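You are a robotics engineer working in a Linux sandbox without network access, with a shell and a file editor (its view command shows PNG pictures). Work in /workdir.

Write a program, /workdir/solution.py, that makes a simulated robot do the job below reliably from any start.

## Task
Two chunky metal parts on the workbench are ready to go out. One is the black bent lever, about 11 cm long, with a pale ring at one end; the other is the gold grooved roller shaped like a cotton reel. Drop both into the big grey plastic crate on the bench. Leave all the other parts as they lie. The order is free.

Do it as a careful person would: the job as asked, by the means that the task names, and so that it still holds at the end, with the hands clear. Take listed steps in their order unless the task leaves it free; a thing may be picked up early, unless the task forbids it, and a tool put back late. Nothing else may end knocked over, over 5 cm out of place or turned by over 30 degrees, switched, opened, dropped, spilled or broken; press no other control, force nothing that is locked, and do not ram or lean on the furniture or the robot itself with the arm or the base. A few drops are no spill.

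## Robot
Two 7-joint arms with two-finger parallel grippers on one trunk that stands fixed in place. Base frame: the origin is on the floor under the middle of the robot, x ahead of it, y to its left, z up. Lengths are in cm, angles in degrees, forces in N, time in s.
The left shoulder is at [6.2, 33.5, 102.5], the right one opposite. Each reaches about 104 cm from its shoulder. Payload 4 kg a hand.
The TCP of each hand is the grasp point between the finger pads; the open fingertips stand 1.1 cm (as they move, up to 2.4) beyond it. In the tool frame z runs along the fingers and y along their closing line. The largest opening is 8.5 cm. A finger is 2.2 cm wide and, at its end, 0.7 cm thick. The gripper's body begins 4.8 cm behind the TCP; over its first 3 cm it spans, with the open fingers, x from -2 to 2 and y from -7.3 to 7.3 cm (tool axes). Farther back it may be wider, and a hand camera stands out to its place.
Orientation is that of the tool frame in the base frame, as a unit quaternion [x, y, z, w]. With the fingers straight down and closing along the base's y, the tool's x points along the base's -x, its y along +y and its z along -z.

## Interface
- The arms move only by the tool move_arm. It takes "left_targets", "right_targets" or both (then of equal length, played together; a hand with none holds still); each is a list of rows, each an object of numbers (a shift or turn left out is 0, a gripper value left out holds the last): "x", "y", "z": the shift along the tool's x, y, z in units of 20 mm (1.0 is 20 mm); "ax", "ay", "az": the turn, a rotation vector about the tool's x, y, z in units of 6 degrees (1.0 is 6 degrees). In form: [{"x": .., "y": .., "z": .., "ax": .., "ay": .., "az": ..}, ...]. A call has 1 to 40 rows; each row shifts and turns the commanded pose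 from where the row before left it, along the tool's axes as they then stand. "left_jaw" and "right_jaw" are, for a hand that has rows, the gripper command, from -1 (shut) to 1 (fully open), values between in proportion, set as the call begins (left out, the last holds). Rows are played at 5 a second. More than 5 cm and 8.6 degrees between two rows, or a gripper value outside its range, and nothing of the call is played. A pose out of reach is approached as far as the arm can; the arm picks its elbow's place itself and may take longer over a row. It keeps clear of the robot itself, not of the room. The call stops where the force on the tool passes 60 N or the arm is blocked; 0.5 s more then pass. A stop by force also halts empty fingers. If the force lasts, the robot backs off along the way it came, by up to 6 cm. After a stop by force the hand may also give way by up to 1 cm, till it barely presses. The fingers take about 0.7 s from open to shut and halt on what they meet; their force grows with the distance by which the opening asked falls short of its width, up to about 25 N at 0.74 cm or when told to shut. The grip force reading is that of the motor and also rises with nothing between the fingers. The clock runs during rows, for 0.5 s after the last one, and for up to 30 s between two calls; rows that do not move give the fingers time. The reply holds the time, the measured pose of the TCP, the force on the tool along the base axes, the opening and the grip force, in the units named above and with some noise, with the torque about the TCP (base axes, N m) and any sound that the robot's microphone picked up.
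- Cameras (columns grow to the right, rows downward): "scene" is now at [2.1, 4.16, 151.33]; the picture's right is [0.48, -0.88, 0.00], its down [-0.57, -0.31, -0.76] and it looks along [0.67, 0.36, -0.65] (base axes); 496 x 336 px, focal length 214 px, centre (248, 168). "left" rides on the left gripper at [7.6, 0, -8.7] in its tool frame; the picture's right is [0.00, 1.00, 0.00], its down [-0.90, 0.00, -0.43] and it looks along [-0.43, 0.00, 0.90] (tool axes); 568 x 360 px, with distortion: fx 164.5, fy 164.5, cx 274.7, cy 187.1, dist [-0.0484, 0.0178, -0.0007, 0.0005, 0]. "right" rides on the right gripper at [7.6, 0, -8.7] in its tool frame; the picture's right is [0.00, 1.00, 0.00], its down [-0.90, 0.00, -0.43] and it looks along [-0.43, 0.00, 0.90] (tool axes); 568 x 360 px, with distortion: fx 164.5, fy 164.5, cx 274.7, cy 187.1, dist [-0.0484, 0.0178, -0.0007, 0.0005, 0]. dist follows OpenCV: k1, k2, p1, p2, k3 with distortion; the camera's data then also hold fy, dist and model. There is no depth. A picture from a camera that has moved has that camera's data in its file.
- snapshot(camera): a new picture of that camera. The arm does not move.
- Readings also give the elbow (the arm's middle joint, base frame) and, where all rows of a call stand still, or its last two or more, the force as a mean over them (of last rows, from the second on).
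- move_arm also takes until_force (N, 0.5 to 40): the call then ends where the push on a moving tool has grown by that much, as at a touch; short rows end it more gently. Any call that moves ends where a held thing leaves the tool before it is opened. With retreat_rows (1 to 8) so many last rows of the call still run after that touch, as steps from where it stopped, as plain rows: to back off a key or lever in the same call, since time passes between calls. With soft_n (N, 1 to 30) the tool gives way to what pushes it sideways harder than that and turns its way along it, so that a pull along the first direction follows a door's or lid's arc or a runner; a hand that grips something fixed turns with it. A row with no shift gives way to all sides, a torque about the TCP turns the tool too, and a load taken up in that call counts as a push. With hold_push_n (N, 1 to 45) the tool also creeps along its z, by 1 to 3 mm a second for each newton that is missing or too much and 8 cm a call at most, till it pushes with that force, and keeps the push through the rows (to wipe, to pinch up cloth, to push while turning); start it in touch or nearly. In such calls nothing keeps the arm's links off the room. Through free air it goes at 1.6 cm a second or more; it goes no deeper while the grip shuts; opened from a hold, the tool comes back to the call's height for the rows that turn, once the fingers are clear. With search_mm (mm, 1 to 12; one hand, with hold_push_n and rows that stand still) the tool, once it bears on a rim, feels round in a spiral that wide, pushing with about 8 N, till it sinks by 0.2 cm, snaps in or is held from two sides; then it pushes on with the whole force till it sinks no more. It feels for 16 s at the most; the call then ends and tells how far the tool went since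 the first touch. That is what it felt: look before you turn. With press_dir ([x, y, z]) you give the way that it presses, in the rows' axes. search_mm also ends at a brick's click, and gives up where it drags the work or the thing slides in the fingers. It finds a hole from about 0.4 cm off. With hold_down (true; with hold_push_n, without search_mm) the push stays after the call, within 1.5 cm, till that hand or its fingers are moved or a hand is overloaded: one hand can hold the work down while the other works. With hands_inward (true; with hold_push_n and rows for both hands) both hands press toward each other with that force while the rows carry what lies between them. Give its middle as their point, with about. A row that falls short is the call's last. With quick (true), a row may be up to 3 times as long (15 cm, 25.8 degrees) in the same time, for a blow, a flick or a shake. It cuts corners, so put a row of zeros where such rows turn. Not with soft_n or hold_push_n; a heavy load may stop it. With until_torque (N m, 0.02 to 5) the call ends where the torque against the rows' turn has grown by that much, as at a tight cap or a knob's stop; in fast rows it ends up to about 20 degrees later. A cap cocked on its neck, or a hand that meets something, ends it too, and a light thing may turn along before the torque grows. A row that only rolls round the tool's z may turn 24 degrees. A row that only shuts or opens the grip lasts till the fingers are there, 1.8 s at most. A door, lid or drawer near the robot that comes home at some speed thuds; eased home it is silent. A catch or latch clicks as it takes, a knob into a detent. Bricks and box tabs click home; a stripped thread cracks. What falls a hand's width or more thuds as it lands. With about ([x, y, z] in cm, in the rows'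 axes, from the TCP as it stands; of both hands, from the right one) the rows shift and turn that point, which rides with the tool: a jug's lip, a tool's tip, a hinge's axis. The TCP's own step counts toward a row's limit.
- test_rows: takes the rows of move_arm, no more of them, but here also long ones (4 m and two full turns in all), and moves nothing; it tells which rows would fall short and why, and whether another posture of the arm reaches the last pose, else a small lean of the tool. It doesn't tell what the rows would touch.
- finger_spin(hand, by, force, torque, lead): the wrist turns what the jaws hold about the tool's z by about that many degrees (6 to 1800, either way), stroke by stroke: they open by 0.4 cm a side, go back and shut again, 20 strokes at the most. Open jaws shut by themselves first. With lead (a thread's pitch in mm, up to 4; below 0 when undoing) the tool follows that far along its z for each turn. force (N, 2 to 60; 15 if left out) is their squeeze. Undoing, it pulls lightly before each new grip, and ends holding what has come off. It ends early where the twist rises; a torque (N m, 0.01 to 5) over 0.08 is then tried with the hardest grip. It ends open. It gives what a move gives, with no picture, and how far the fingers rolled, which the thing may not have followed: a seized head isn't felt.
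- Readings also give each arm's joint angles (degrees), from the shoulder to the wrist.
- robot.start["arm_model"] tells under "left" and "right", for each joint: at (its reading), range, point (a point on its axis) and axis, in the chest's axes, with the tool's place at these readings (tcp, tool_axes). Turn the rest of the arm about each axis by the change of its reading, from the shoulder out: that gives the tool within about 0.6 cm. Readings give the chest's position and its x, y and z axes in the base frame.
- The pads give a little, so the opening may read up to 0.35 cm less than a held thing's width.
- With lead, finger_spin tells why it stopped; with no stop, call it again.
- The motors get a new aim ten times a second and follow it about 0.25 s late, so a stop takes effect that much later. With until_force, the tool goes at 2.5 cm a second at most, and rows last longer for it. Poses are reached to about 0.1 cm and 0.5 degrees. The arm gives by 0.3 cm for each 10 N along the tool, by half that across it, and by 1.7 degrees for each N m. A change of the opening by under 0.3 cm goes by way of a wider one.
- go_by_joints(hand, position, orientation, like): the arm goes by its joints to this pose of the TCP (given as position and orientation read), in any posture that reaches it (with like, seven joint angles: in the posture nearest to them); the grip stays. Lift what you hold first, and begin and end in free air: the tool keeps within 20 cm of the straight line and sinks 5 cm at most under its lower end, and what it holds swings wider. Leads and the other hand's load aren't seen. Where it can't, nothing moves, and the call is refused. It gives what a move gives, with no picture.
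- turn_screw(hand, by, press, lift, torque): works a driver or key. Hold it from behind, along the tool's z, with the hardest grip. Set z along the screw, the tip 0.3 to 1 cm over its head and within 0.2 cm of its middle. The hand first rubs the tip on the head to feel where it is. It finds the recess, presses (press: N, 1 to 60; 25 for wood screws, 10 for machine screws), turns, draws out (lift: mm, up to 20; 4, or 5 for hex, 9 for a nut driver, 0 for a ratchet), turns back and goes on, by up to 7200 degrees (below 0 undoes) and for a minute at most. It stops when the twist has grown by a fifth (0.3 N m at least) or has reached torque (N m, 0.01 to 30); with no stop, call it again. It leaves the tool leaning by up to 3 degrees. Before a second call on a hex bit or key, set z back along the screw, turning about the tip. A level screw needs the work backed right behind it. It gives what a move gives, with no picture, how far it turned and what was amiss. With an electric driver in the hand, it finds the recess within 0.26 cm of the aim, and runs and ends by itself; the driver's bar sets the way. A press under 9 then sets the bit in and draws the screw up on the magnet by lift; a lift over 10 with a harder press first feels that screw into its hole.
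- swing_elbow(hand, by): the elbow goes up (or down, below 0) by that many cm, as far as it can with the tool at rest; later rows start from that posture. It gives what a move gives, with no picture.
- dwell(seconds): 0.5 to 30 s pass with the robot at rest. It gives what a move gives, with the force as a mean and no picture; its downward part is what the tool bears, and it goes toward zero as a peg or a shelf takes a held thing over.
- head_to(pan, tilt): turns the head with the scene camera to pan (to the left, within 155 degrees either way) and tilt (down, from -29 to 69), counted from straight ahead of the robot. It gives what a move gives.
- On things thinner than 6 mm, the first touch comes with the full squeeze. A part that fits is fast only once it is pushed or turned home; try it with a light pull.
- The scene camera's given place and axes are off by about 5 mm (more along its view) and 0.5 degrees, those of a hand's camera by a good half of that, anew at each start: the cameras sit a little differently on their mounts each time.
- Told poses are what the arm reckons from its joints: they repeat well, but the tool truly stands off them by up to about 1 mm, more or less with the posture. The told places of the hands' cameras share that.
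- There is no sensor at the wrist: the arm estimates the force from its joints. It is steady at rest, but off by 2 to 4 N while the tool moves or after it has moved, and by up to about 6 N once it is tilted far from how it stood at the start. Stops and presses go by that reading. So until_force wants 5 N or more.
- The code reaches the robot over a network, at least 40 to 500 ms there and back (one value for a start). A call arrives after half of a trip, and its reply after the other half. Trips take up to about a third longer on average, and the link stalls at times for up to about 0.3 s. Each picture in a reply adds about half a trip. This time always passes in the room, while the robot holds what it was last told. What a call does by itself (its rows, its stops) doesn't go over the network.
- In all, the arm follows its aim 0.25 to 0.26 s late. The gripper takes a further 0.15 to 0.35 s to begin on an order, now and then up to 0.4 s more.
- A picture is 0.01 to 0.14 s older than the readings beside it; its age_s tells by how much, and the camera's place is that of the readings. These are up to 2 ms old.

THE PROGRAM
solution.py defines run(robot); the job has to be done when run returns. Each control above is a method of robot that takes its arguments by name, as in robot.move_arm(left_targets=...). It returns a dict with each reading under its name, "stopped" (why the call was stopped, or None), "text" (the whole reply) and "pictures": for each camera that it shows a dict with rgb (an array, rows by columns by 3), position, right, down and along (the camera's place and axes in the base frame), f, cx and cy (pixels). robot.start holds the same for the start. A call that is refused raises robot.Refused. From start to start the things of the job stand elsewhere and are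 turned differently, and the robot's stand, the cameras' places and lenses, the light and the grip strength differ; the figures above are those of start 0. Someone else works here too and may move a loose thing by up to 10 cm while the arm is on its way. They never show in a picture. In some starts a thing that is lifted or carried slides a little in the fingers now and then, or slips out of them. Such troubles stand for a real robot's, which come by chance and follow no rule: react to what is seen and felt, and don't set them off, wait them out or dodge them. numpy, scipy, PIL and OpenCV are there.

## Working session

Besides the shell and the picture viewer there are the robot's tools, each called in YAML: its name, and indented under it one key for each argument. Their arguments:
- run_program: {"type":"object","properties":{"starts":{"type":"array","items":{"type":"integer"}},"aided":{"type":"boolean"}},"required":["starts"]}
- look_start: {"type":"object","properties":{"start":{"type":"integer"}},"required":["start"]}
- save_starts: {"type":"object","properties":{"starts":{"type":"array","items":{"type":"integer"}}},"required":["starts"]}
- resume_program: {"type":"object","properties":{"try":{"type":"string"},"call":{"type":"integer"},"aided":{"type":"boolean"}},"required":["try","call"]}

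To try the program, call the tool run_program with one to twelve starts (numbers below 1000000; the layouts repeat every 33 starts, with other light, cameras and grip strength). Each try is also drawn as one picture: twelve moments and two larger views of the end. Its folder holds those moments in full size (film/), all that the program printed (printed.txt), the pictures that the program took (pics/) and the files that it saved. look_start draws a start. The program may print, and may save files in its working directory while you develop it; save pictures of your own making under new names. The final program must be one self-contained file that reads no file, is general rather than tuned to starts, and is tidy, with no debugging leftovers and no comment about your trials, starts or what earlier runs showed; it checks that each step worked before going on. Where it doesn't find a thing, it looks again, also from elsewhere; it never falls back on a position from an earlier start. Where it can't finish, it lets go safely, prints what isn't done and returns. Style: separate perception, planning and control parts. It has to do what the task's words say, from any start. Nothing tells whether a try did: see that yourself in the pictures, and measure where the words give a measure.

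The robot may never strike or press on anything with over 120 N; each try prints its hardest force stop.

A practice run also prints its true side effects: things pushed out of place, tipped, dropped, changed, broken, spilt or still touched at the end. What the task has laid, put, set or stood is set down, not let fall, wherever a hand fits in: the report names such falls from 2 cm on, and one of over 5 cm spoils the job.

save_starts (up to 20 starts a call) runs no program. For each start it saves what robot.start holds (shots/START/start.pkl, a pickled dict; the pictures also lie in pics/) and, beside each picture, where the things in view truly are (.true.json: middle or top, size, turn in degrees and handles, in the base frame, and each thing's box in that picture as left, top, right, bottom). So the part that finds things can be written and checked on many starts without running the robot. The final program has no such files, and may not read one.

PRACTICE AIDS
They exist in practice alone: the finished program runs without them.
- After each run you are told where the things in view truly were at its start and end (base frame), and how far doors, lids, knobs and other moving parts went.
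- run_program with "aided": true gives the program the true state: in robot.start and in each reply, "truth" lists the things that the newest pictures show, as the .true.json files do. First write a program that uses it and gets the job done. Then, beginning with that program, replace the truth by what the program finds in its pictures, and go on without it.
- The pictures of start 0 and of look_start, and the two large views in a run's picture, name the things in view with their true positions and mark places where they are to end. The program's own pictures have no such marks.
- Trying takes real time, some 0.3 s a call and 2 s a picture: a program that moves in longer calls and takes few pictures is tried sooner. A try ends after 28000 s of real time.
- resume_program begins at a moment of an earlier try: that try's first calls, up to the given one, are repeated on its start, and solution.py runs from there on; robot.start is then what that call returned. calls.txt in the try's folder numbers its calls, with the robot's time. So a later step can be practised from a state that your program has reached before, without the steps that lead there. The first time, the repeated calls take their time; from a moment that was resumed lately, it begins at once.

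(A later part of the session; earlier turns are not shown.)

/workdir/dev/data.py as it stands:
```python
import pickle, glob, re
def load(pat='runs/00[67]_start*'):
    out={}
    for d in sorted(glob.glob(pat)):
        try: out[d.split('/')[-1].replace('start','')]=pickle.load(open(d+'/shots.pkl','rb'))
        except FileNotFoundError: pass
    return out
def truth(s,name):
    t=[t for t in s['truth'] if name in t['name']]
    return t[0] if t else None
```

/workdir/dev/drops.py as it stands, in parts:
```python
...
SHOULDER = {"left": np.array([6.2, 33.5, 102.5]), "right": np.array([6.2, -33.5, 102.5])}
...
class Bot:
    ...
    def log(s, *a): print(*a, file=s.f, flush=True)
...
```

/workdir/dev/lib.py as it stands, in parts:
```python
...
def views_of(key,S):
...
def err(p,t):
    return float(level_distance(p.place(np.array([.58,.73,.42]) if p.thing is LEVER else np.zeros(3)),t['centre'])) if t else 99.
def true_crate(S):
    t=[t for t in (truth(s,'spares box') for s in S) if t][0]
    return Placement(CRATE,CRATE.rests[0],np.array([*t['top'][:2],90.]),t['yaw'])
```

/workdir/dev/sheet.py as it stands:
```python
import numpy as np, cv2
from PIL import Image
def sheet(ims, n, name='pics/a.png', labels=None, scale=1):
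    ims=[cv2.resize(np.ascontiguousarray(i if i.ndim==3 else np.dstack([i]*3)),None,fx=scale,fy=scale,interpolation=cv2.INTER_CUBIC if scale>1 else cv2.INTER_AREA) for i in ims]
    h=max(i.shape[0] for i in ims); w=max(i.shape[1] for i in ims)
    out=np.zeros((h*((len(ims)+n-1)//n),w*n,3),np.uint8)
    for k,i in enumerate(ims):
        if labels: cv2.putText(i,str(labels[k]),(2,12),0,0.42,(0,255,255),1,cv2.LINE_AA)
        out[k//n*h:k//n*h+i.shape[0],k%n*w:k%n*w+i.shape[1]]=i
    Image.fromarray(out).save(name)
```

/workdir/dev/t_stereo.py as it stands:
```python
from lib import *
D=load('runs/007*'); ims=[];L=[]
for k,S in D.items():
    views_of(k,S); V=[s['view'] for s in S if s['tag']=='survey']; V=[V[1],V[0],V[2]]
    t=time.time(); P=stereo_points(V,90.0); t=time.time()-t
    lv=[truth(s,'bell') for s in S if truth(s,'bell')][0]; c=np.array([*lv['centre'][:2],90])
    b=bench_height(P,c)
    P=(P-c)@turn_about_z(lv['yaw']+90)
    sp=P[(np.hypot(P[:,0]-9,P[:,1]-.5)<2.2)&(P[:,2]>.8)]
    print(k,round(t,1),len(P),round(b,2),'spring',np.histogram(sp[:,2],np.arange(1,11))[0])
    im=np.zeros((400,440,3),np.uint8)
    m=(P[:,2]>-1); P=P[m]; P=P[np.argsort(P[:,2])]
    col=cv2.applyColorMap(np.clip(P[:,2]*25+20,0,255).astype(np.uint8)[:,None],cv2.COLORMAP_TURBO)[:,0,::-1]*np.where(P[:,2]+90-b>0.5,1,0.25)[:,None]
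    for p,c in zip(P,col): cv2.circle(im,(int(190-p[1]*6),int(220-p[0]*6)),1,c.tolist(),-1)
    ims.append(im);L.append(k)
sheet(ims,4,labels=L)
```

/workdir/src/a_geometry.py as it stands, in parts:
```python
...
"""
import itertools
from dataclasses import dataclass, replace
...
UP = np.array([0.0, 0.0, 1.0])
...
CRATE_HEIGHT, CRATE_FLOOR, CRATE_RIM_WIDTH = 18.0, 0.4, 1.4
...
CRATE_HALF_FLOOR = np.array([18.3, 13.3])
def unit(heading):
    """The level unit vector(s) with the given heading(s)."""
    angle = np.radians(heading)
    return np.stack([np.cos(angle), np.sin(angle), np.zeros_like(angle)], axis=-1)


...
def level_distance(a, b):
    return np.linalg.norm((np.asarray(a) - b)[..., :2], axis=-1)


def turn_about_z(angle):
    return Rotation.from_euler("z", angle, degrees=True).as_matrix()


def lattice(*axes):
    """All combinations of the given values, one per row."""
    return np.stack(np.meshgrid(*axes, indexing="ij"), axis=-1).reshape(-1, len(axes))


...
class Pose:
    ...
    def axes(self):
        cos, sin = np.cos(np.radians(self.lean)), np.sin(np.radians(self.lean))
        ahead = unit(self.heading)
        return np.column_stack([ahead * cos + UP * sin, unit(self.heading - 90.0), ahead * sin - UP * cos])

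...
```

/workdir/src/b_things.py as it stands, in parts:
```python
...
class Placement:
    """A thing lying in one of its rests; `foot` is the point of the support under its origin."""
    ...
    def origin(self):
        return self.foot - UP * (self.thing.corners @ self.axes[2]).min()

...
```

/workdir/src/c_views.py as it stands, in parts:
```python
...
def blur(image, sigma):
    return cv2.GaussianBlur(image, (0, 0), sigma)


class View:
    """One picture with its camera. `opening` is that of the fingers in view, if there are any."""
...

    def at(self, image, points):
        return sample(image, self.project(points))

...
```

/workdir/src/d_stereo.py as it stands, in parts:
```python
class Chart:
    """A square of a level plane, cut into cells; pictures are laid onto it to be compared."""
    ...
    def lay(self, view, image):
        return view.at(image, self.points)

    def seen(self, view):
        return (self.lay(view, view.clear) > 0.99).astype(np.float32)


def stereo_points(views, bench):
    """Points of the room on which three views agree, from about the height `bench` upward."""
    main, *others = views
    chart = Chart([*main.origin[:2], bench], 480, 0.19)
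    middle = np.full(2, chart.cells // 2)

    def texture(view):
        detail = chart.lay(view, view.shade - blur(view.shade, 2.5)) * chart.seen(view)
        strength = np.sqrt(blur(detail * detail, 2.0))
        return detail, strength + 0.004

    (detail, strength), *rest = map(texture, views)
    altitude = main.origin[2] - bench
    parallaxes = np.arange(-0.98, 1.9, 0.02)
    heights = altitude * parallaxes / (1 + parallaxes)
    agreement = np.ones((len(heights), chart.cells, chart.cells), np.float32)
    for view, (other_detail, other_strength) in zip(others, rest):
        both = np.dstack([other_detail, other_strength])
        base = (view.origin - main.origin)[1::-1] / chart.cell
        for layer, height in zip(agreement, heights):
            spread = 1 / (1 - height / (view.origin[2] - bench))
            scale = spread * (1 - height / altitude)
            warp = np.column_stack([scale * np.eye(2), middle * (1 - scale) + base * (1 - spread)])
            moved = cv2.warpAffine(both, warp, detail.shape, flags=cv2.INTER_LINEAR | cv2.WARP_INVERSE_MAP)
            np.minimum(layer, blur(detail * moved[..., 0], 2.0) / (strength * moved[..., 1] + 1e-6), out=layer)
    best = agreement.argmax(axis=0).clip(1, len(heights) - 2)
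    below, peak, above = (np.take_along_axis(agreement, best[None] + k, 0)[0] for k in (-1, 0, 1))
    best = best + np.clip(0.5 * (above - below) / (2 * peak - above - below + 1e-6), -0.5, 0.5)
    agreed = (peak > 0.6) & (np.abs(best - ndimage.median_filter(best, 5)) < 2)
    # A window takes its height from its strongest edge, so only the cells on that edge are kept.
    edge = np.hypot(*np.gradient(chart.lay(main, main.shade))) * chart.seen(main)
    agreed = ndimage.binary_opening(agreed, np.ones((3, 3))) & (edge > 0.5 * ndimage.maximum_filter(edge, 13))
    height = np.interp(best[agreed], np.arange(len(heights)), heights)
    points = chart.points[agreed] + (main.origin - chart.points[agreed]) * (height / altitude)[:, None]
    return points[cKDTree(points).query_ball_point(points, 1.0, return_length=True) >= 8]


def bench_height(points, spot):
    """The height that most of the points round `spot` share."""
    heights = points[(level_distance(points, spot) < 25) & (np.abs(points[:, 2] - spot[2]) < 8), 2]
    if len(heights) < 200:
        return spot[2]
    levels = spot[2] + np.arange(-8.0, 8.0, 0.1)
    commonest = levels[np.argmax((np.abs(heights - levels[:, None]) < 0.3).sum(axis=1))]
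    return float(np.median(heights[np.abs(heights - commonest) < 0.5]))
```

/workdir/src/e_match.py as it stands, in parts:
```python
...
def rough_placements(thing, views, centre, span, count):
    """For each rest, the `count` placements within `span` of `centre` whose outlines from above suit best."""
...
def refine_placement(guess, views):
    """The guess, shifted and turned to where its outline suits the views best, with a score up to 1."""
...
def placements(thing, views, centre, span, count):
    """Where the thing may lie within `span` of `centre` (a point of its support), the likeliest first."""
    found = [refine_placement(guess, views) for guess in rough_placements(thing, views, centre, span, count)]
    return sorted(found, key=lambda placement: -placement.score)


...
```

```bash
cd /workdir && python - <<'E'
s=open('src/d_stereo.py').read()
s=s[:s.index('def stereo_points')]+'''def stereo_points(views, bench):
    """Points of the room on which three views from above agree, and which of them lie on bold edges."""
    main, *others = views
    chart = Chart([*main.origin[:2], bench], 480, 0.19)
    middle = np.full(2, chart.cells // 2)

    def texture(view):
        _, green, blue = np.moveaxis(np.log(blur(view.rgb, 0.8) + 20.0), 2, 0)
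        tinted = view.shade + 1.5 * (green - blue)
        detail = chart.lay(view, tinted - blur(tinted, 2.5)) * chart.seen(view)
        return np.dstack([detail, blur(detail * detail, 2.0) + 2e-5])

    detail, energy = np.moveaxis(texture(main), 2, 0)
    altitude = main.origin[2] - bench
    parallaxes = np.arange(-0.98, 1.9, 0.02)
    heights = altitude * parallaxes / (1 + parallaxes)
    agreement = np.ones((len(heights), chart.cells, chart.cells), np.float32)
    for view in others:
        other, base = texture(view), (view.origin - main.origin)[1::-1] / chart.cell
        for layer, height in zip(agreement, heights):
            spread = 1 / (1 - height / (view.origin[2] - bench))
            scale = spread * (1 - height / altitude)
            warp = np.column_stack([scale * np.eye(2), middle * (1 - scale) + base * (1 - spread)])
            moved = cv2.warpAffine(other, warp, detail.shape, flags=cv2.INTER_LINEAR | cv2.WARP_INVERSE_MAP)
            np.minimum(layer, 2 * blur(detail * moved[..., 0], 2.0) / (energy + moved[..., 1]), out=layer)
    doubt = (0.012 * heights.clip(0)).astype(np.float32)[:, None, None]
    best = (agreement - doubt).argmax(axis=0).clip(1, len(heights) - 2)
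    below, peak, above = (np.take_along_axis(agreement, best[None] + k, 0)[0] for k in (-1, 0, 1))
    best = best + np.clip(0.5 * (above - below) / np.maximum(2 * peak - above - below, 1e-6), -0.5, 0.5)
    agreed = ndimage.binary_opening((peak > 0.4) & (np.abs(best - ndimage.median_filter(best, 5)) < 2), np.ones((3, 3)))
    # A window takes its height from its strongest edge, so only the cells on that edge are kept.
    edge = np.hypot(*np.gradient(chart.lay(main, main.shade))) * chart.seen(main)
    agreed &= edge > 0.45 * ndimage.maximum_filter(edge, 13)
    rise = np.interp(best[agreed], np.arange(len(heights)), heights) / altitude
    points = chart.points[agreed] + (main.origin - chart.points[agreed]) * rise[:, None]
    in_company = cKDTree(points).query_ball_point(points, 1.25 * (1 - rise.clip(0)), return_length=True) >= 10
    return points[in_company], energy[agreed][in_company] > 0.045 ** 2


'''+s[s.index('def bench_height'):]
open('src/d_stereo.py','w').write(s)
s=open('dev/t_stereo.py').read()
s=s.replace('P=stereo_points','P,B=stereo_points').replace('b=bench_height(P,c)','b=bench_height(P,c); P=P[B]')
open('dev/t_stereo.py','w').write(s)
E
python dev/t_stereo.py
```

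```text
007_11 2.1 12137 90.0 spring [ 0  2 11  1 17  6 84  8  0]
007_13 2.1 12656 89.97 spring [ 2  0  0  0  5 17 80  0  0]
007_17 2.0 12332 89.96 spring [  0   0  10  38  50  36 151   2   0]
007_2 2.1 13388 90.0 spring [  1   9  11  33  28  20 103  33   0]
007_25 2.0 12031 89.99 spring [ 19  15  12  13  34  10 115   0   0]
007_3 1.6 13019 90.08 spring [22  0 19 14  4  0 64 59  0]
007_31 1.9 11432 89.89 spring [14 19 19 10 24 18 82  0  0]
007_5 2.1 11047 90.0 spring [11 14 20  7 24 36 57 23  0]
007_6 1.7 13776 89.86 spring [ 23  26  10  23  26  17 115   0   0]
007_7 1.6 11229 89.91 spring [  4  19   6   4  11   7 101   0   0]
007_8 2.0 11520 90.02 spring [ 0  0 12 13 13  6 75  0  0]
007_9 2.1 13485 89.96 spring [ 28  28   4  11   8  16 105  15   0]
```

View /workdir/pics/a.png

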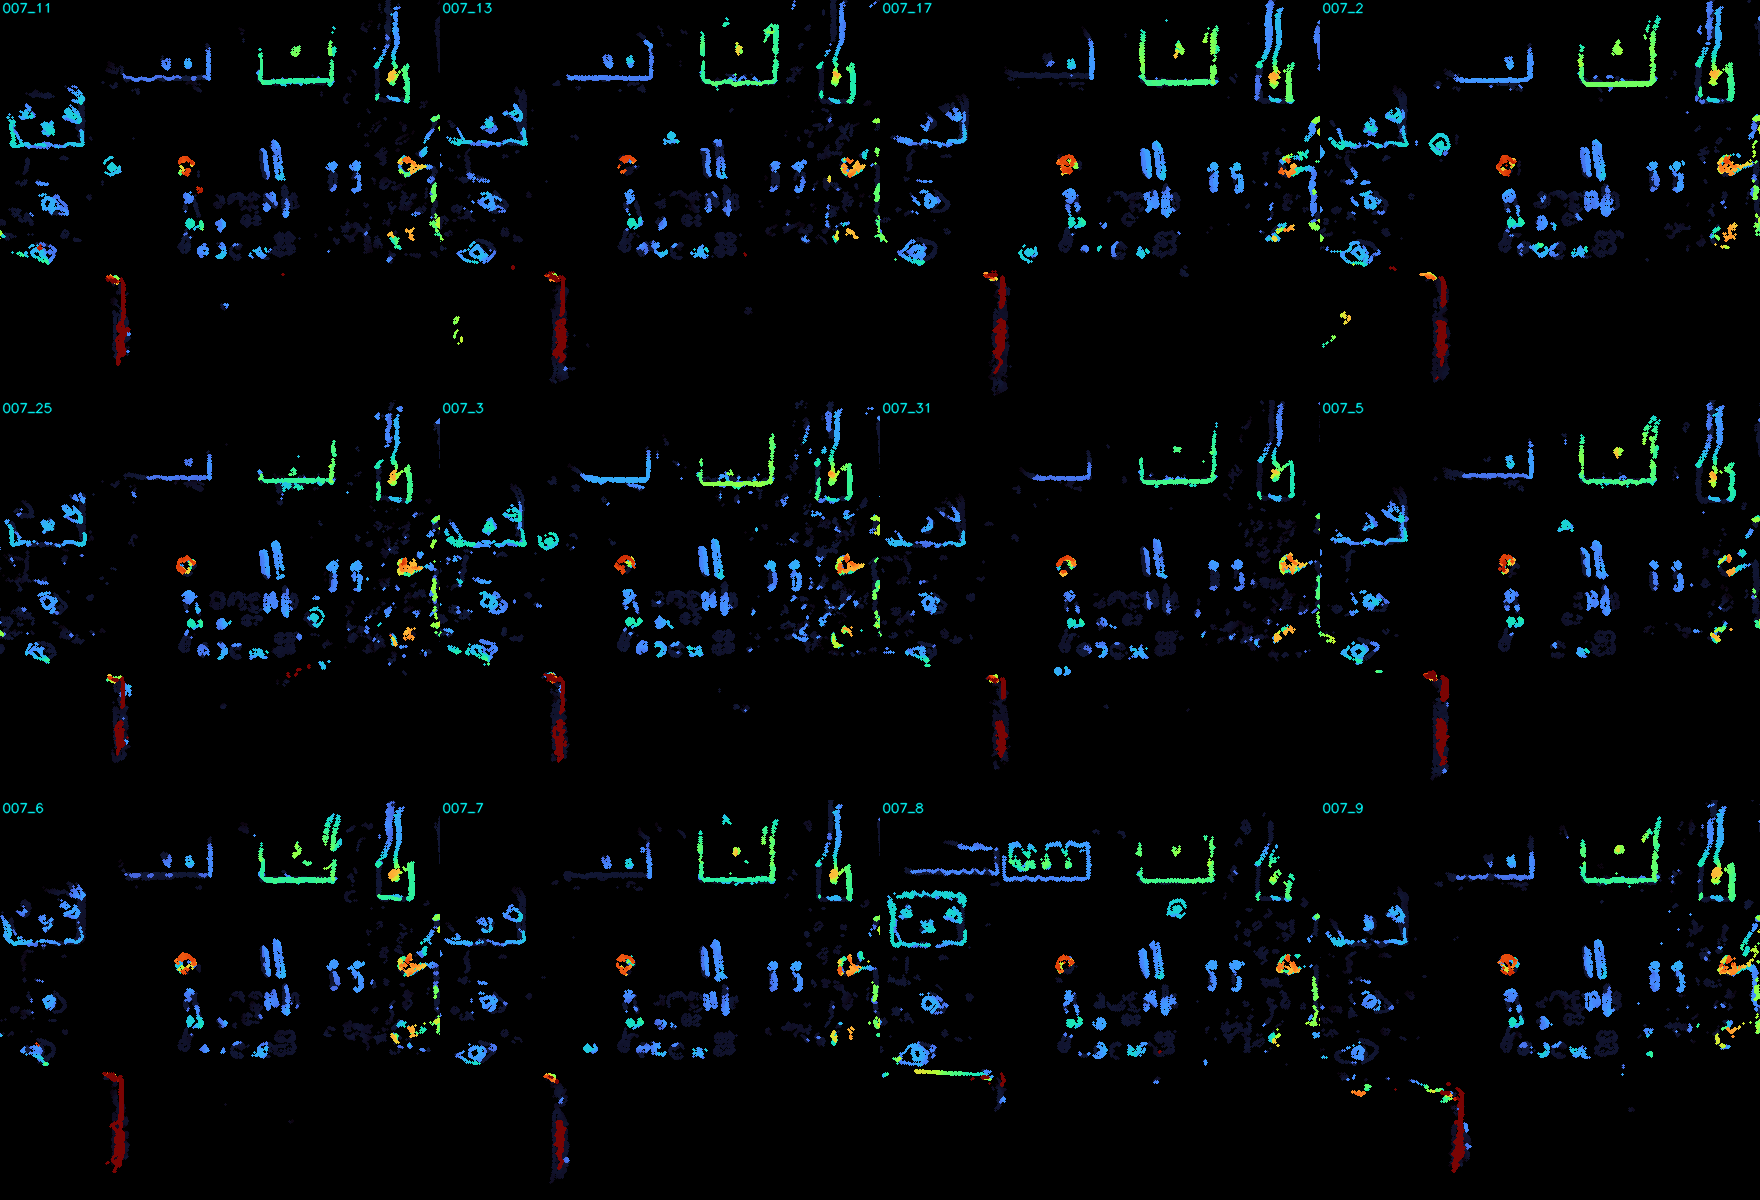

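```bash
cd /workdir && python - <<'E'
s=open('src/d_stereo.py').read()
s=s.replace('''    agreed = ndimage.binary_opening((peak > 0.4) & (np.abs(best - ndimage.median_filter(best, 5)) < 2), np.ones((3, 3)))
''','''    agreed = (peak > 0.4) & (np.abs(best - ndimage.median_filter(best, 5)) < 2)
    agreed &= ndimage.minimum_filter(np.all([chart.seen(view) for view in views], axis=0), 7)
    agreed = ndimage.binary_opening(agreed, np.ones((3, 3)))
''')
open('src/d_stereo.py','w').write(s)
E
cat > src/f_find.py <<'E'
def hidden_by_crate(crate, eye, points):
    """Whether a wall of the crate stands between `eye` and each of the points."""
    points = np.asarray(points)[..., None, :]
    rim_share = (crate.foot[2] + CRATE_HEIGHT - points[..., 2:]) / (eye[2] - points[..., 2:])
    rays = points + (eye - points) * rim_share * np.linspace(0, 1, 12)[:, None]
    beyond = crate.beyond(CRATE_HALF_RIM, rays)
    return (beyond.min(axis=-1) < 1.0) & (beyond.max(axis=-1) > -CRATE_RIM_WIDTH)


def littered_spots(view, crate):
    """Places within reach where the head camera sees small bright things on a dark ground, the busiest first."""
    chart = Chart(crate.foot, 360, 0.5)
    shade = chart.lay(view, view.shade)
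    ground = ndimage.grey_opening(shade, 9)
    reach = np.min([level_distance(chart.points, shoulder) for shoulder in SHOULDER.values()], axis=0)
    hidden = ndimage.binary_dilation(hidden_by_crate(crate, view.origin, chart.points), iterations=4)
    open_ground = (chart.seen(view) > 0) & ~hidden & (crate.beyond(CRATE_HALF_RIM, chart.points) > 0)
    bench_shade = np.median(ground[open_ground & (crate.beyond(CRATE_HALF_RIM, chart.points) < 20)])
    specks = open_ground & (reach > 40) & (reach < 90) & (shade - ground > 0.6) & (ground < bench_shade + 0.5)
    bulk = open_ground & (ground > bench_shade + 0.6)
    litter = ndimage.gaussian_filter(1.0 * specks - 0.5 * bulk, 14) * np.exp(-level_distance(chart.points, crate.foot) / 40)
    peaks = map(tuple, np.argwhere((litter == ndimage.maximum_filter(litter, 41)) & (litter > 0.003)))
    return [(chart.points[peak], litter[peak]) for peak in sorted(peaks, key=litter.__getitem__, reverse=True)]


E
cat > dev/t_spot.py <<'E'
from lib import *
D=load('runs/00[678]*')
for k,S in D.items():
    S0=[s for s in S if s['cam']=='scene']
    if not S0: continue
    v=View(S0[0]['pic']); lv=[truth(s,'bell') for s in S if truth(s,'bell')][0]
    c=placements(CRATE,[v],np.array([55,0,90.]),70,3)
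    print(k,[round(p.score,2) for p in c],[((p-lv['centre'])[:2].round().tolist(),round(float(s),3)) for p,s in littered_spots(v,c[0])[:3]])
for n in range(33):
    st=pickle.load(open(f'shots/{n}/start.pkl','rb')); v=View(st['pictures']['scene'])
    import json
    T=json.load(open(glob.glob(f'shots/{n}/pics/*scene.true.json')[0])); T=T if isinstance(T,list) else T['things']
    lv=[t for t in T if 'bell' in t['name']]; bx=[t for t in T if 'spares' in t['name']]
    c=placements(CRATE,[v],np.array([55,0,90.]),70,3)
    print(n,[round(p.score,2) for p in c[:2]],bx and (c[0].foot-bx[0]['top'])[:2].round(1))
E
python dev/t_spot.py
```

```text
006_1 [0.79, 0.4, 0.36] [([3.0, -14.0], 0.019), ([-30.0, 78.0], 0.013), ([-1.0, -57.0], 0.005)]
006_16 [0.73, 0.33, 0.29] [([-0.0, -9.0], 0.026), ([10.0, -37.0], 0.019), ([-12.0, 92.0], 0.012)]
006_4 [0.69, 0.39, 0.3] [([-2.0, -10.0], 0.021), ([-40.0, 62.0], 0.021), ([-12.0, 92.0], 0.009)]
006_8 [0.72, 0.37, 0.31] [([8.0, 68.0], 0.037), ([-6.0, -11.0], 0.017), ([-77.0, -4.0], 0.005)]
007_11 [0.72, 0.42, 0.36] [([-1.0, -10.0], 0.02), ([-40.0, 64.0], 0.018), ([-4.0, -46.0], 0.007)]
007_13 [0.52, 0.33, 0.3] [([1.0, -12.0], 0.019), ([-11.0, 91.0], 0.011), ([8.0, -36.0], 0.009)]
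007_17 [0.6, 0.3, 0.27] [([3.0, -12.0], 0.016), ([-12.0, 90.0], 0.013), ([-34.0, 83.0], 0.013)]
007_2 [0.73, 0.42, 0.35] [([2.0, -13.0], 0.02), ([-23.0, 74.0], 0.011)]
007_25 [0.75, 0.44, 0.34] [([1.0, -11.0], 0.026), ([-39.0, 63.0], 0.025), ([-33.0, 81.0], 0.022)]
007_3 [0.71, 0.42, 0.36] [([1.0, -9.0], 0.028), ([-5.0, 90.0], 0.023), ([-24.0, 76.0], 0.017)]
007_31 [0.64, 0.38, 0.3] [([-1.0, -9.0], 0.017), ([-40.0, 62.0], 0.015), ([-30.0, 82.0], 0.011)]
007_5 [0.64, 0.33, 0.32] [([0.0, -11.0], 0.016), ([8.0, -35.0], 0.009), ([-13.0, 91.0], 0.009)]
007_6 [0.72, 0.38, 0.29] [([-35.0, 82.0], 0.019), ([-2.0, -14.0], 0.019), ([-11.0, 89.0], 0.018)]
007_7 [0.61, 0.32, 0.3] [([-3.0, -8.0], 0.025), ([-30.0, 84.0], 0.021), ([-13.0, 91.0], 0.018)]
007_8 [0.72, 0.37, 0.31] [([8.0, 68.0], 0.037), ([-6.0, -11.0], 0.017), ([-77.0, -4.0], 0.005)]
007_9 [0.76, 0.37, 0.35] [([0.0, -11.0], 0.029), ([19.0, 26.0], 0.023), ([-9.0, 91.0], 0.018)]
0 [0.65, 0.33] [-0.5  0.3]
1 [0.72, 0.34] [-0.8 -0.7]
2 [0.58, 0.33] [-0.1 -0.4]
3 [0.63, 0.4] [0.6 0.2]
4 [0.47, 0.31] [-0.1  0.4]
5 [0.55, 0.29] [-0.7  0.2]
6 [0.65, 0.42] [-1.3  0. ]
7 [0.41, 0.29] [-0.8  0.2]
8 [0.71, 0.37] [-0.1 -0.5]
9 [0.72, 0.39] [0.1 0.8]
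10 [0.63, 0.31] [ 0.1 -0.3]
11 [0.57, 0.31] [-1.4 -0.2]
12 [0.56, 0.27] [-0.2  0.4]
13 [0.43, 0.27] [-0.3  0.5]
14 [0.5, 0.33] [0.1 0.5]
15 [0.7, 0.33] [-0.6 -0.1]
16 [0.5, 0.32] [0.1 1.4]
17 [0.45, 0.24] [-0.5  0.6]
18 [0.48, 0.26] [0.  0.3]
19 [0.69, 0.39] [-0.9  0.1]
20 [0.67, 0.35] [0.7 0.2]
21 [0.37, 0.21] [-0.7 -0.7]
22 [0.66, 0.35] [-0.1 -0.5]
23 [0.53, 0.29] [1.1 1.1]
24 [0.62, 0.32] [-0.6 -1.2]
25 [0.62, 0.38] [1.  0.1]
26 [0.53, 0.34] [-0.9  0.1]
27 [0.48, 0.33] [1.3 0.5]
28 [0.62, 0.29] [-0.4  0.6]
29 [0.69, 0.33] [0.9 0.4]
30 [0.61, 0.38] [-1.  -0.1]
31 [0.51, 0.29] [0.2 0.5]
32 [0.65, 0.38] [-0.4 -0.5]
```

```bash
cd /workdir && python - <<'E'
s=open('src/f_find.py').read()
s=s[:s.index('def littered_spots')]+'''def littered_spots(view, crate):
    """Places within reach where the head camera sees many small bright things, the busiest first."""
    xx, yy, xy = (ndimage.gaussian_filter(view.shade, 1.3, order) for order in ((0, 2), (2, 0), (1, 1)))
    dots = (-(xx + yy) / 2 - np.hypot((xx - yy) / 2, xy) - 0.02).clip(0)
    chart = Chart(crate.foot, 360, 0.5)
    reach = np.min([level_distance(chart.points, shoulder) for shoulder in SHOULDER.values()], axis=0)
    hidden = ndimage.binary_dilation(hidden_by_crate(crate, view.origin, chart.points), iterations=4)
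    from_crate = crate.beyond(CRATE_HALF_RIM, chart.points)
    litter = chart.lay(view, dots) * (~hidden & (from_crate > 0) & (reach > 40) & (reach < 90))
    litter = ndimage.gaussian_filter(litter, 14) * np.exp(-from_crate / 50)
    peaks = map(tuple, np.argwhere((litter == ndimage.maximum_filter(litter, 41)) & (litter > 0.2 * litter.max())))
    return [(chart.points[peak], 100*litter[peak]) for peak in sorted(peaks, key=litter.__getitem__, reverse=True)]


'''
open('src/f_find.py','w').write(s)
s=open('dev/t_spot.py').read()
s=s[:s.index('for n in range(33)')]+'''    ro=[truth(s,'grooved') for s in S if truth(s,'grooved')][0]
    for th,t in ((LEVER,lv),(ROLLER,ro)):
        print('    ',[(round(p.score,2),round(err(p,t))) for p in placements(th,[v],np.array([*lv['centre'][:2],90.]),35,3)[:3]],end='')
    print()
'''
open('dev/t_spot.py','w').write(s)
E
python dev/t_spot.py
```

```text
006_1 [0.79, 0.4, 0.36] [([0.0, -10.0], 0.179), ([-28.0, 75.0], 0.068)]
     [(0.59, 1), (0.53, 24), (0.5, 24)]     [(0.66, 3), (0.62, 2), (0.56, 2)]
006_16 [0.73, 0.33, 0.29] [([2.0, -6.0], 0.123), ([-34.0, 80.0], 0.05), ([-15.0, 90.0], 0.049)]
     [(0.59, 2), (0.53, 35), (0.5, 35)]     [(0.64, 2), (0.57, 2), (0.48, 11)]
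006_4 [0.69, 0.39, 0.3] [([1.0, -9.0], 0.112), ([-35.0, 80.0], 0.053), ([1.0, -54.0], 0.032)]
     [(0.58, 23), (0.58, 0), (0.55, 31)]     [(0.8, 0), (0.55, 32), (0.51, 26)]
006_8 [0.72, 0.37, 0.31] [([-8.0, -51.0], 0.151), ([-3.0, -8.0], 0.149), ([22.0, -16.0], 0.102)]
     [(0.63, 1), (0.5, 23), (0.49, 23)]     [(0.66, 1), (0.52, 20), (0.5, 1)]
007_11 [0.72, 0.42, 0.36] [([-0.0, -6.0], 0.146), ([-32.0, 77.0], 0.068)]
     [(0.57, 2), (0.57, 31), (0.48, 35)]     [(0.55, 14), (0.46, 13), (0.41, 13)]
007_13 [0.52, 0.33, 0.3] [([3.0, -8.0], 0.149), ([-35.0, 81.0], 0.068)]
     [(0.61, 1), (0.5, 35), (0.46, 32)]     [(0.58, 2), (0.51, 1), (0.5, 2)]
007_17 [0.6, 0.3, 0.27] [([-0.0, -4.0], 0.157), ([-33.0, 81.0], 0.065), ([1.0, -54.0], 0.044)]
     [(0.6, 1), (0.49, 19), (0.47, 18)]     [(0.77, 1), (0.66, 1), (0.63, 14)]
007_2 [0.73, 0.42, 0.35] [([1.0, -9.0], 0.152), ([-30.0, 77.0], 0.052)]
     [(0.6, 1), (0.57, 24), (0.57, 24)]     [(0.7, 2), (0.66, 2), (0.64, 15)]
007_25 [0.75, 0.44, 0.34] [([3.0, -11.0], 0.176), ([-28.0, 76.0], 0.052), ([2.0, -53.0], 0.047)]
     [(0.65, 1), (0.52, 25), (0.52, 35)]     [(0.59, 23), (0.58, 2), (0.58, 0)]
007_3 [0.71, 0.42, 0.36] [([3.0, -7.0], 0.161), ([-30.0, 79.0], 0.058)]
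     [(0.59, 1), (0.55, 33), (0.54, 34)]     [(0.49, 14), (0.47, 14), (0.47, 16)]
007_31 [0.64, 0.38, 0.3] [([-1.0, -4.0], 0.162), ([1.0, -56.0], 0.047), ([-35.0, 82.0], 0.043)]
     [(0.55, 0), (0.53, 29), (0.53, 23)]     [(0.74, 0), (0.7, 1), (0.57, 1)]
007_5 [0.64, 0.33, 0.32] [([2.0, -6.0], 0.128), ([-34.0, 81.0], 0.069), ([2.0, -56.0], 0.044)]
     [(0.61, 0), (0.47, 18), (0.47, 34)]     [(0.64, 1), (0.63, 0), (0.59, 12)]
007_6 [0.72, 0.38, 0.29] [([-2.0, -11.0], 0.138), ([1.0, -57.0], 0.044), ([-19.0, 85.0], 0.036)]
     [(0.6, 32), (0.57, 31), (0.55, 32)]     [(0.73, 2), (0.72, 2), (0.6, 26)]
007_7 [0.61, 0.32, 0.3] [([-1.0, -5.0], 0.155), ([-34.0, 82.0], 0.064), ([-1.0, -52.0], 0.054)]
     [(0.62, 1), (0.45, 17), (0.43, 34)]     [(0.65, 19), (0.61, 19), (0.6, 1)]
007_8 [0.72, 0.37, 0.31] [([-8.0, -51.0], 0.151), ([-3.0, -8.0], 0.149), ([22.0, -16.0], 0.102)]
     [(0.63, 1), (0.5, 23), (0.49, 23)]     [(0.66, 1), (0.52, 20), (0.5, 1)]
007_9 [0.76, 0.37, 0.35] [([1.0, -7.0], 0.17), ([-35.0, 82.0], 0.048), ([20.0, 34.0], 0.044)]
     [(0.65, 1), (0.55, 28), (0.52, 31)]     [(0.67, 1), (0.62, 29), (0.54, 37)]
```

```bash
cd /workdir && python - <<'E'
s=open('src/f_find.py').read()
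s=s.replace("(~hidden & (from_crate > 0) & (reach > 40) & (reach < 90))","(~hidden & (from_crate > 0)) * np.interp(reach, [35, 45, 80, 92], [0, 1, 1, 0])")
s=s.replace("[(chart.points[peak], 100*litter[peak]) for","[chart.points[peak] for")
s+='''def without_crate_walls(view, crate):
    """The view with the crate's walls blanked, so that their edges pass for nothing else."""
    walls = hidden_by_crate(crate, view.origin, view.ground(crate.foot[2], stride=2))
    blanked = copy.copy(view)
    blanked.clear = view.clear * ~walls.repeat(2, axis=0).repeat(2, axis=1)[:view.rgb.shape[0], :view.rgb.shape[1]]
    return blanked


def sightings(part, views, crate, spot, span):
    """Where the part may lie within `span` of `spot`, on the bench or in the crate, the likeliest first."""
    found = []
    for guess in rough_placements(part, views, np.array([*spot[:2], crate.foot[2]]), span, 4):
        if is_in_crate(guess, crate):
            guess = replace(guess, foot=guess.foot + UP * CRATE_FLOOR)
        found.append(refine_placement(guess, views))
    return sorted(found, key=lambda placement: -placement.score)


def is_in_crate(placement, crate):
    return bool(crate.beyond(CRATE_HALF_FLOOR, placement.foot) < 0)


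'''
open('src/f_find.py','w').write(s)
s=open('src/c_views.py').read()
s=s.replace('''    def at(self, image, points):''','''    def ground(self, height, stride):
        """Where the rays of every `stride`-th pixel meet the level plane at `height`."""
        rows, columns = (np.arange(0.0, size, stride) for size in self.rgb.shape[:2])
        bent = (lattice(rows, columns)[:, ::-1] - self.centre) / self.focal
        straight = cv2.undistortPoints(bent[:, None], np.eye(3), self.distortion)[:, 0]
        rays = straight @ self.axes[:2] + self.axes[2]
        rays *= (height - self.origin[2]) / np.minimum(rays[:, 2:], -1e-3)
        return (self.origin + rays).reshape(len(rows), len(columns), 3)

    def at(self, image, points):''')
open('src/c_views.py','w').write(s)
s=open('src/a_geometry.py').read()
s=s.replace('import itertools','import copy\nimport itertools')
open('src/a_geometry.py','w').write(s)
E
cat > dev/t_glob.py <<'E'
import lib
from lib import *
from multiprocessing import Pool
cv2.setNumThreads(1)
D=load('runs/007*'); D.update(load('runs/008*')); cases=[]
for k,S in D.items():
    views_of(k,S); C=true_crate(S)
    for tag in sorted({s['tag'] for s in S if s['tag'].startswith(('survey','drop'))}):
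        V=[s for s in S if s['tag']==tag]
        for part,name in ((LEVER,'bell'),(ROLLER,'grooved')):
            if tag.startswith('drop') and (tag[4]=='0')!=(part is LEVER): continue
            T=[t for t in (truth(s,name) for s in V) if t]
            if T: cases.append((k,tag,part,[s['view'] for s in V],C,T[-1]))
def job(i):
    k,tag,part,V,C,t=cases[i]; v=V[1]
    P=sightings(part,[without_crate_walls(v,C) for v in V],C,v.origin+v.tool_axes[:,0]*8,30)
    tr=[p for p in P if err(p,t)<1.2]; fa=[p for p in P if err(p,t)>=1.2][0]
    return (part.name,tag=='survey',tr[0].score if tr else 0,fa.score,k,tag,t['tilt'],fa.foot[:2].round().tolist(),fa.rest.roll,round(err(fa,t)))
with Pool(2) as pool: R=pool.map(job,range(len(cases)))
for n in ('black lever','gold roller'):
    for sv in (True,False):
        r=[x for x in R if x[:2]==(n,sv)]
        print(n,sv,'true',np.sort([x[2] for x in r]).round(2)[:25],'false',np.sort([x[3] for x in r]).round(2)[-10:])
for x in R:
    if x[2]-x[3]<0.1 or x[3]>0.55: print(round(x[2],2),round(x[3],2),x[4:])
E
time python dev/t_glob.py
```

```text
black lever True true [0.84 0.87 0.87 0.87 0.88 0.89 0.89 0.89 0.89 0.89 0.91 0.91] false [0.43 0.44 0.44 0.44 0.45 0.46 0.47 0.47 0.47 0.49]
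black lever False true [0.   0.   0.42 0.44 0.51 0.52 0.58 0.61 0.63 0.64 0.64 0.65 0.65 0.65
 0.66 0.67 0.69 0.72 0.72 0.73 0.74 0.74 0.74 0.74 0.74] false [0.52 0.52 0.53 0.54 0.55 0.55 0.56 0.57 0.6  0.61]
gold roller True true [0.71 0.82 0.85 0.87 0.89 0.9  0.9  0.9  0.92 0.92 0.93 0.94] false [0.51 0.51 0.52 0.53 0.53 0.53 0.55 0.56 0.56 0.58]
gold roller False true [0.   0.52 0.59 0.63 0.64 0.69 0.71 0.71 0.72 0.73 0.75 0.76 0.89 0.89
 0.89 0.92 0.93 0.94 0.94 0.94 0.94 0.94 0.94 0.95] false [0.48 0.48 0.49 0.49 0.5  0.5  0.5  0.52 0.53 0.56]
0.9 0.58 ('007_17', 'survey', 0, [81.0, 3.0], 0, 16)
0.9 0.55 ('007_2', 'survey', 0, [86.0, -2.0], 0, 12)
0.94 0.56 ('007_7', 'survey', 0, [86.0, 3.0], 90, 15)
0.71 0.56 ('007_9', 'survey', 0, [81.0, -2.0], 0, 28)
0.42 0.46 ('008_26', 'drop0_2', 163, [89.0, -16.0], -134, 28)
0.88 0.56 ('008_27', 'drop0_2', 74, [89.0, -16.0], 100, 30)
0.79 0.57 ('008_27', 'drop0_5', 102, [89.0, -16.0], 100, 31)
0.44 0.47 ('008_27', 'drop0_7', 163, [88.0, -17.0], 74, 21)
0 0.48 ('008_27', 'drop1_0', 0, [85.0, 22.0], 0, 23)
0 0.6 ('008_59', 'drop0_1', 15, [88.0, -17.0], 100, 31)
0.61 0.61 ('008_59', 'drop0_2', 15, [88.0, -16.0], 100, 34)
0.93 0.56 ('008_59', 'drop1_0', 0, [91.0, -2.0], 90, 28)
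0 0.55 ('008_60', 'drop0_1', 163, [88.0, -17.0], 100, 36)
real	1m25.994s
user	2m31.803s
sys	0m5.441s
```

```bash
cd /workdir && cat > dev/t_look.py <<'E'
from lib import *
D=load('runs/007*'); D.update(load('runs/008*')); R={}
for k,S in D.items():
    views_of(k,S)
    for s in S:
        tag=s['tag'].lstrip('d').split('_')[0]
        if tag[:-1] not in('look','at'): continue
        part,name=((LEVER,'bell'),(ROLLER,'grooved'))[int(tag[-1])]
        t=truth(s,name)
        if not t: continue
        c=np.array([*t['centre'][:2],90.]); v=s['view']
        if part is LEVER and t['tilt']==15: p=Placement(LEVER,LEVER.rests[0],c-turn_about_z(t['yaw']+90)@[.58,.81,0],t['yaw']+90)
        elif part is ROLLER and t['tilt'] in(0,180): p=Placement(ROLLER,ROLLER.rests[0],c,0)
        else: p=placements(part,[v],c,2,2)[0]
        p=refine_placement(replace(p,foot=p.foot+[.3,-.2,0]),[v])
        f=max(refine_placement(replace(p,foot=p.foot+unit(h)*4),[v]).score for h in (0,90,180,270))
        R.setdefault(tag,[]).append((round(p.score,2),round(err(p,t),2),round(f,2),k,t['tilt']))
for tag,r in R.items():
    print(tag,len(r),'score',np.percentile([x[0] for x in r],[0,10,25,50,90]).round(2),'err',np.percentile([x[1] for x in r],[50,90,100]).round(2),'false',np.percentile([x[2] for x in r],[50,90,100]).round(2)); print('   ',sorted(r)[:8])
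E
time python dev/t_look.py
```

```text
look0 57 score [0.3  0.41 0.47 0.6  0.75] err [0.24 1.06 2.63] false [0.2  0.28 0.4 ]
    [(0.3, 1.11, 0.32, '008_60', 160), (0.31, 0.41, 0.14, '008_59', 15), (0.34, 0.23, 0.25, '008_60', 15), (0.36, 0.47, 0.19, '008_26', 163), (0.39, 0.46, 0.19, '008_59', 15), (0.4, 2.63, 0.29, '008_59', 137), (0.41, 1.49, 0.23, '008_60', 102), (0.42, 0.51, 0.21, '008_59', 15)]
at0 57 score [0.27 0.35 0.45 0.49 0.58] err [0.32 1.44 2.8 ] false [0.21 0.28 0.36]
    [(0.27, 0.63, 0.28, '008_59', 15), (0.29, 0.63, 0.15, '008_27', 15), (0.34, 0.91, 0.24, '008_59', 102), (0.34, 1.6, 0.26, '008_26', 9), (0.34, 2.26, 0.29, '008_60', 10), (0.34, 2.8, 0.3, '008_60', 160), (0.36, 0.28, 0.31, '008_59', 102), (0.37, 1.63, 0.26, '008_26', 163)]
look1 40 score [0.23 0.66 0.79 0.9  0.95] err [0.13 0.23 1.39] false [0.16 0.2  0.26]
    [(0.23, 1.39, 0.07, '007_5', 0), (0.28, 0.16, 0.1, '007_5', 0), (0.4, 0.16, 0.11, '007_5', 0), (0.58, 0.26, 0.17, '007_31', 0), (0.67, 0.13, 0.13, '008_59', 90), (0.69, 0.09, 0.17, '008_59', 90), (0.74, 0.11, 0.23, '008_60', 90), (0.76, 0.11, 0.19, '008_27', 90)]
at1 37 score [0.44 0.62 0.73 0.88 0.94] err [0.14 0.23 0.31] false [0.12 0.18 0.22]
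    [(0.44, 0.14, 0.13, '007_31', 0), (0.47, 0.15, 0.07, '007_5', 0), (0.61, 0.07, 0.11, '007_11', 0), (0.61, 0.08, 0.14, '008_59', 90), (0.62, 0.09, 0.13, '008_27', 90), (0.69, 0.07, 0.15, '008_60', 90), (0.7, 0.06, 0.16, '008_60', 90), (0.71, 0.02, 0.15, '008_59', 90)]
real	0m37.886s
user	0m33.280s
sys	0m3.805s
```

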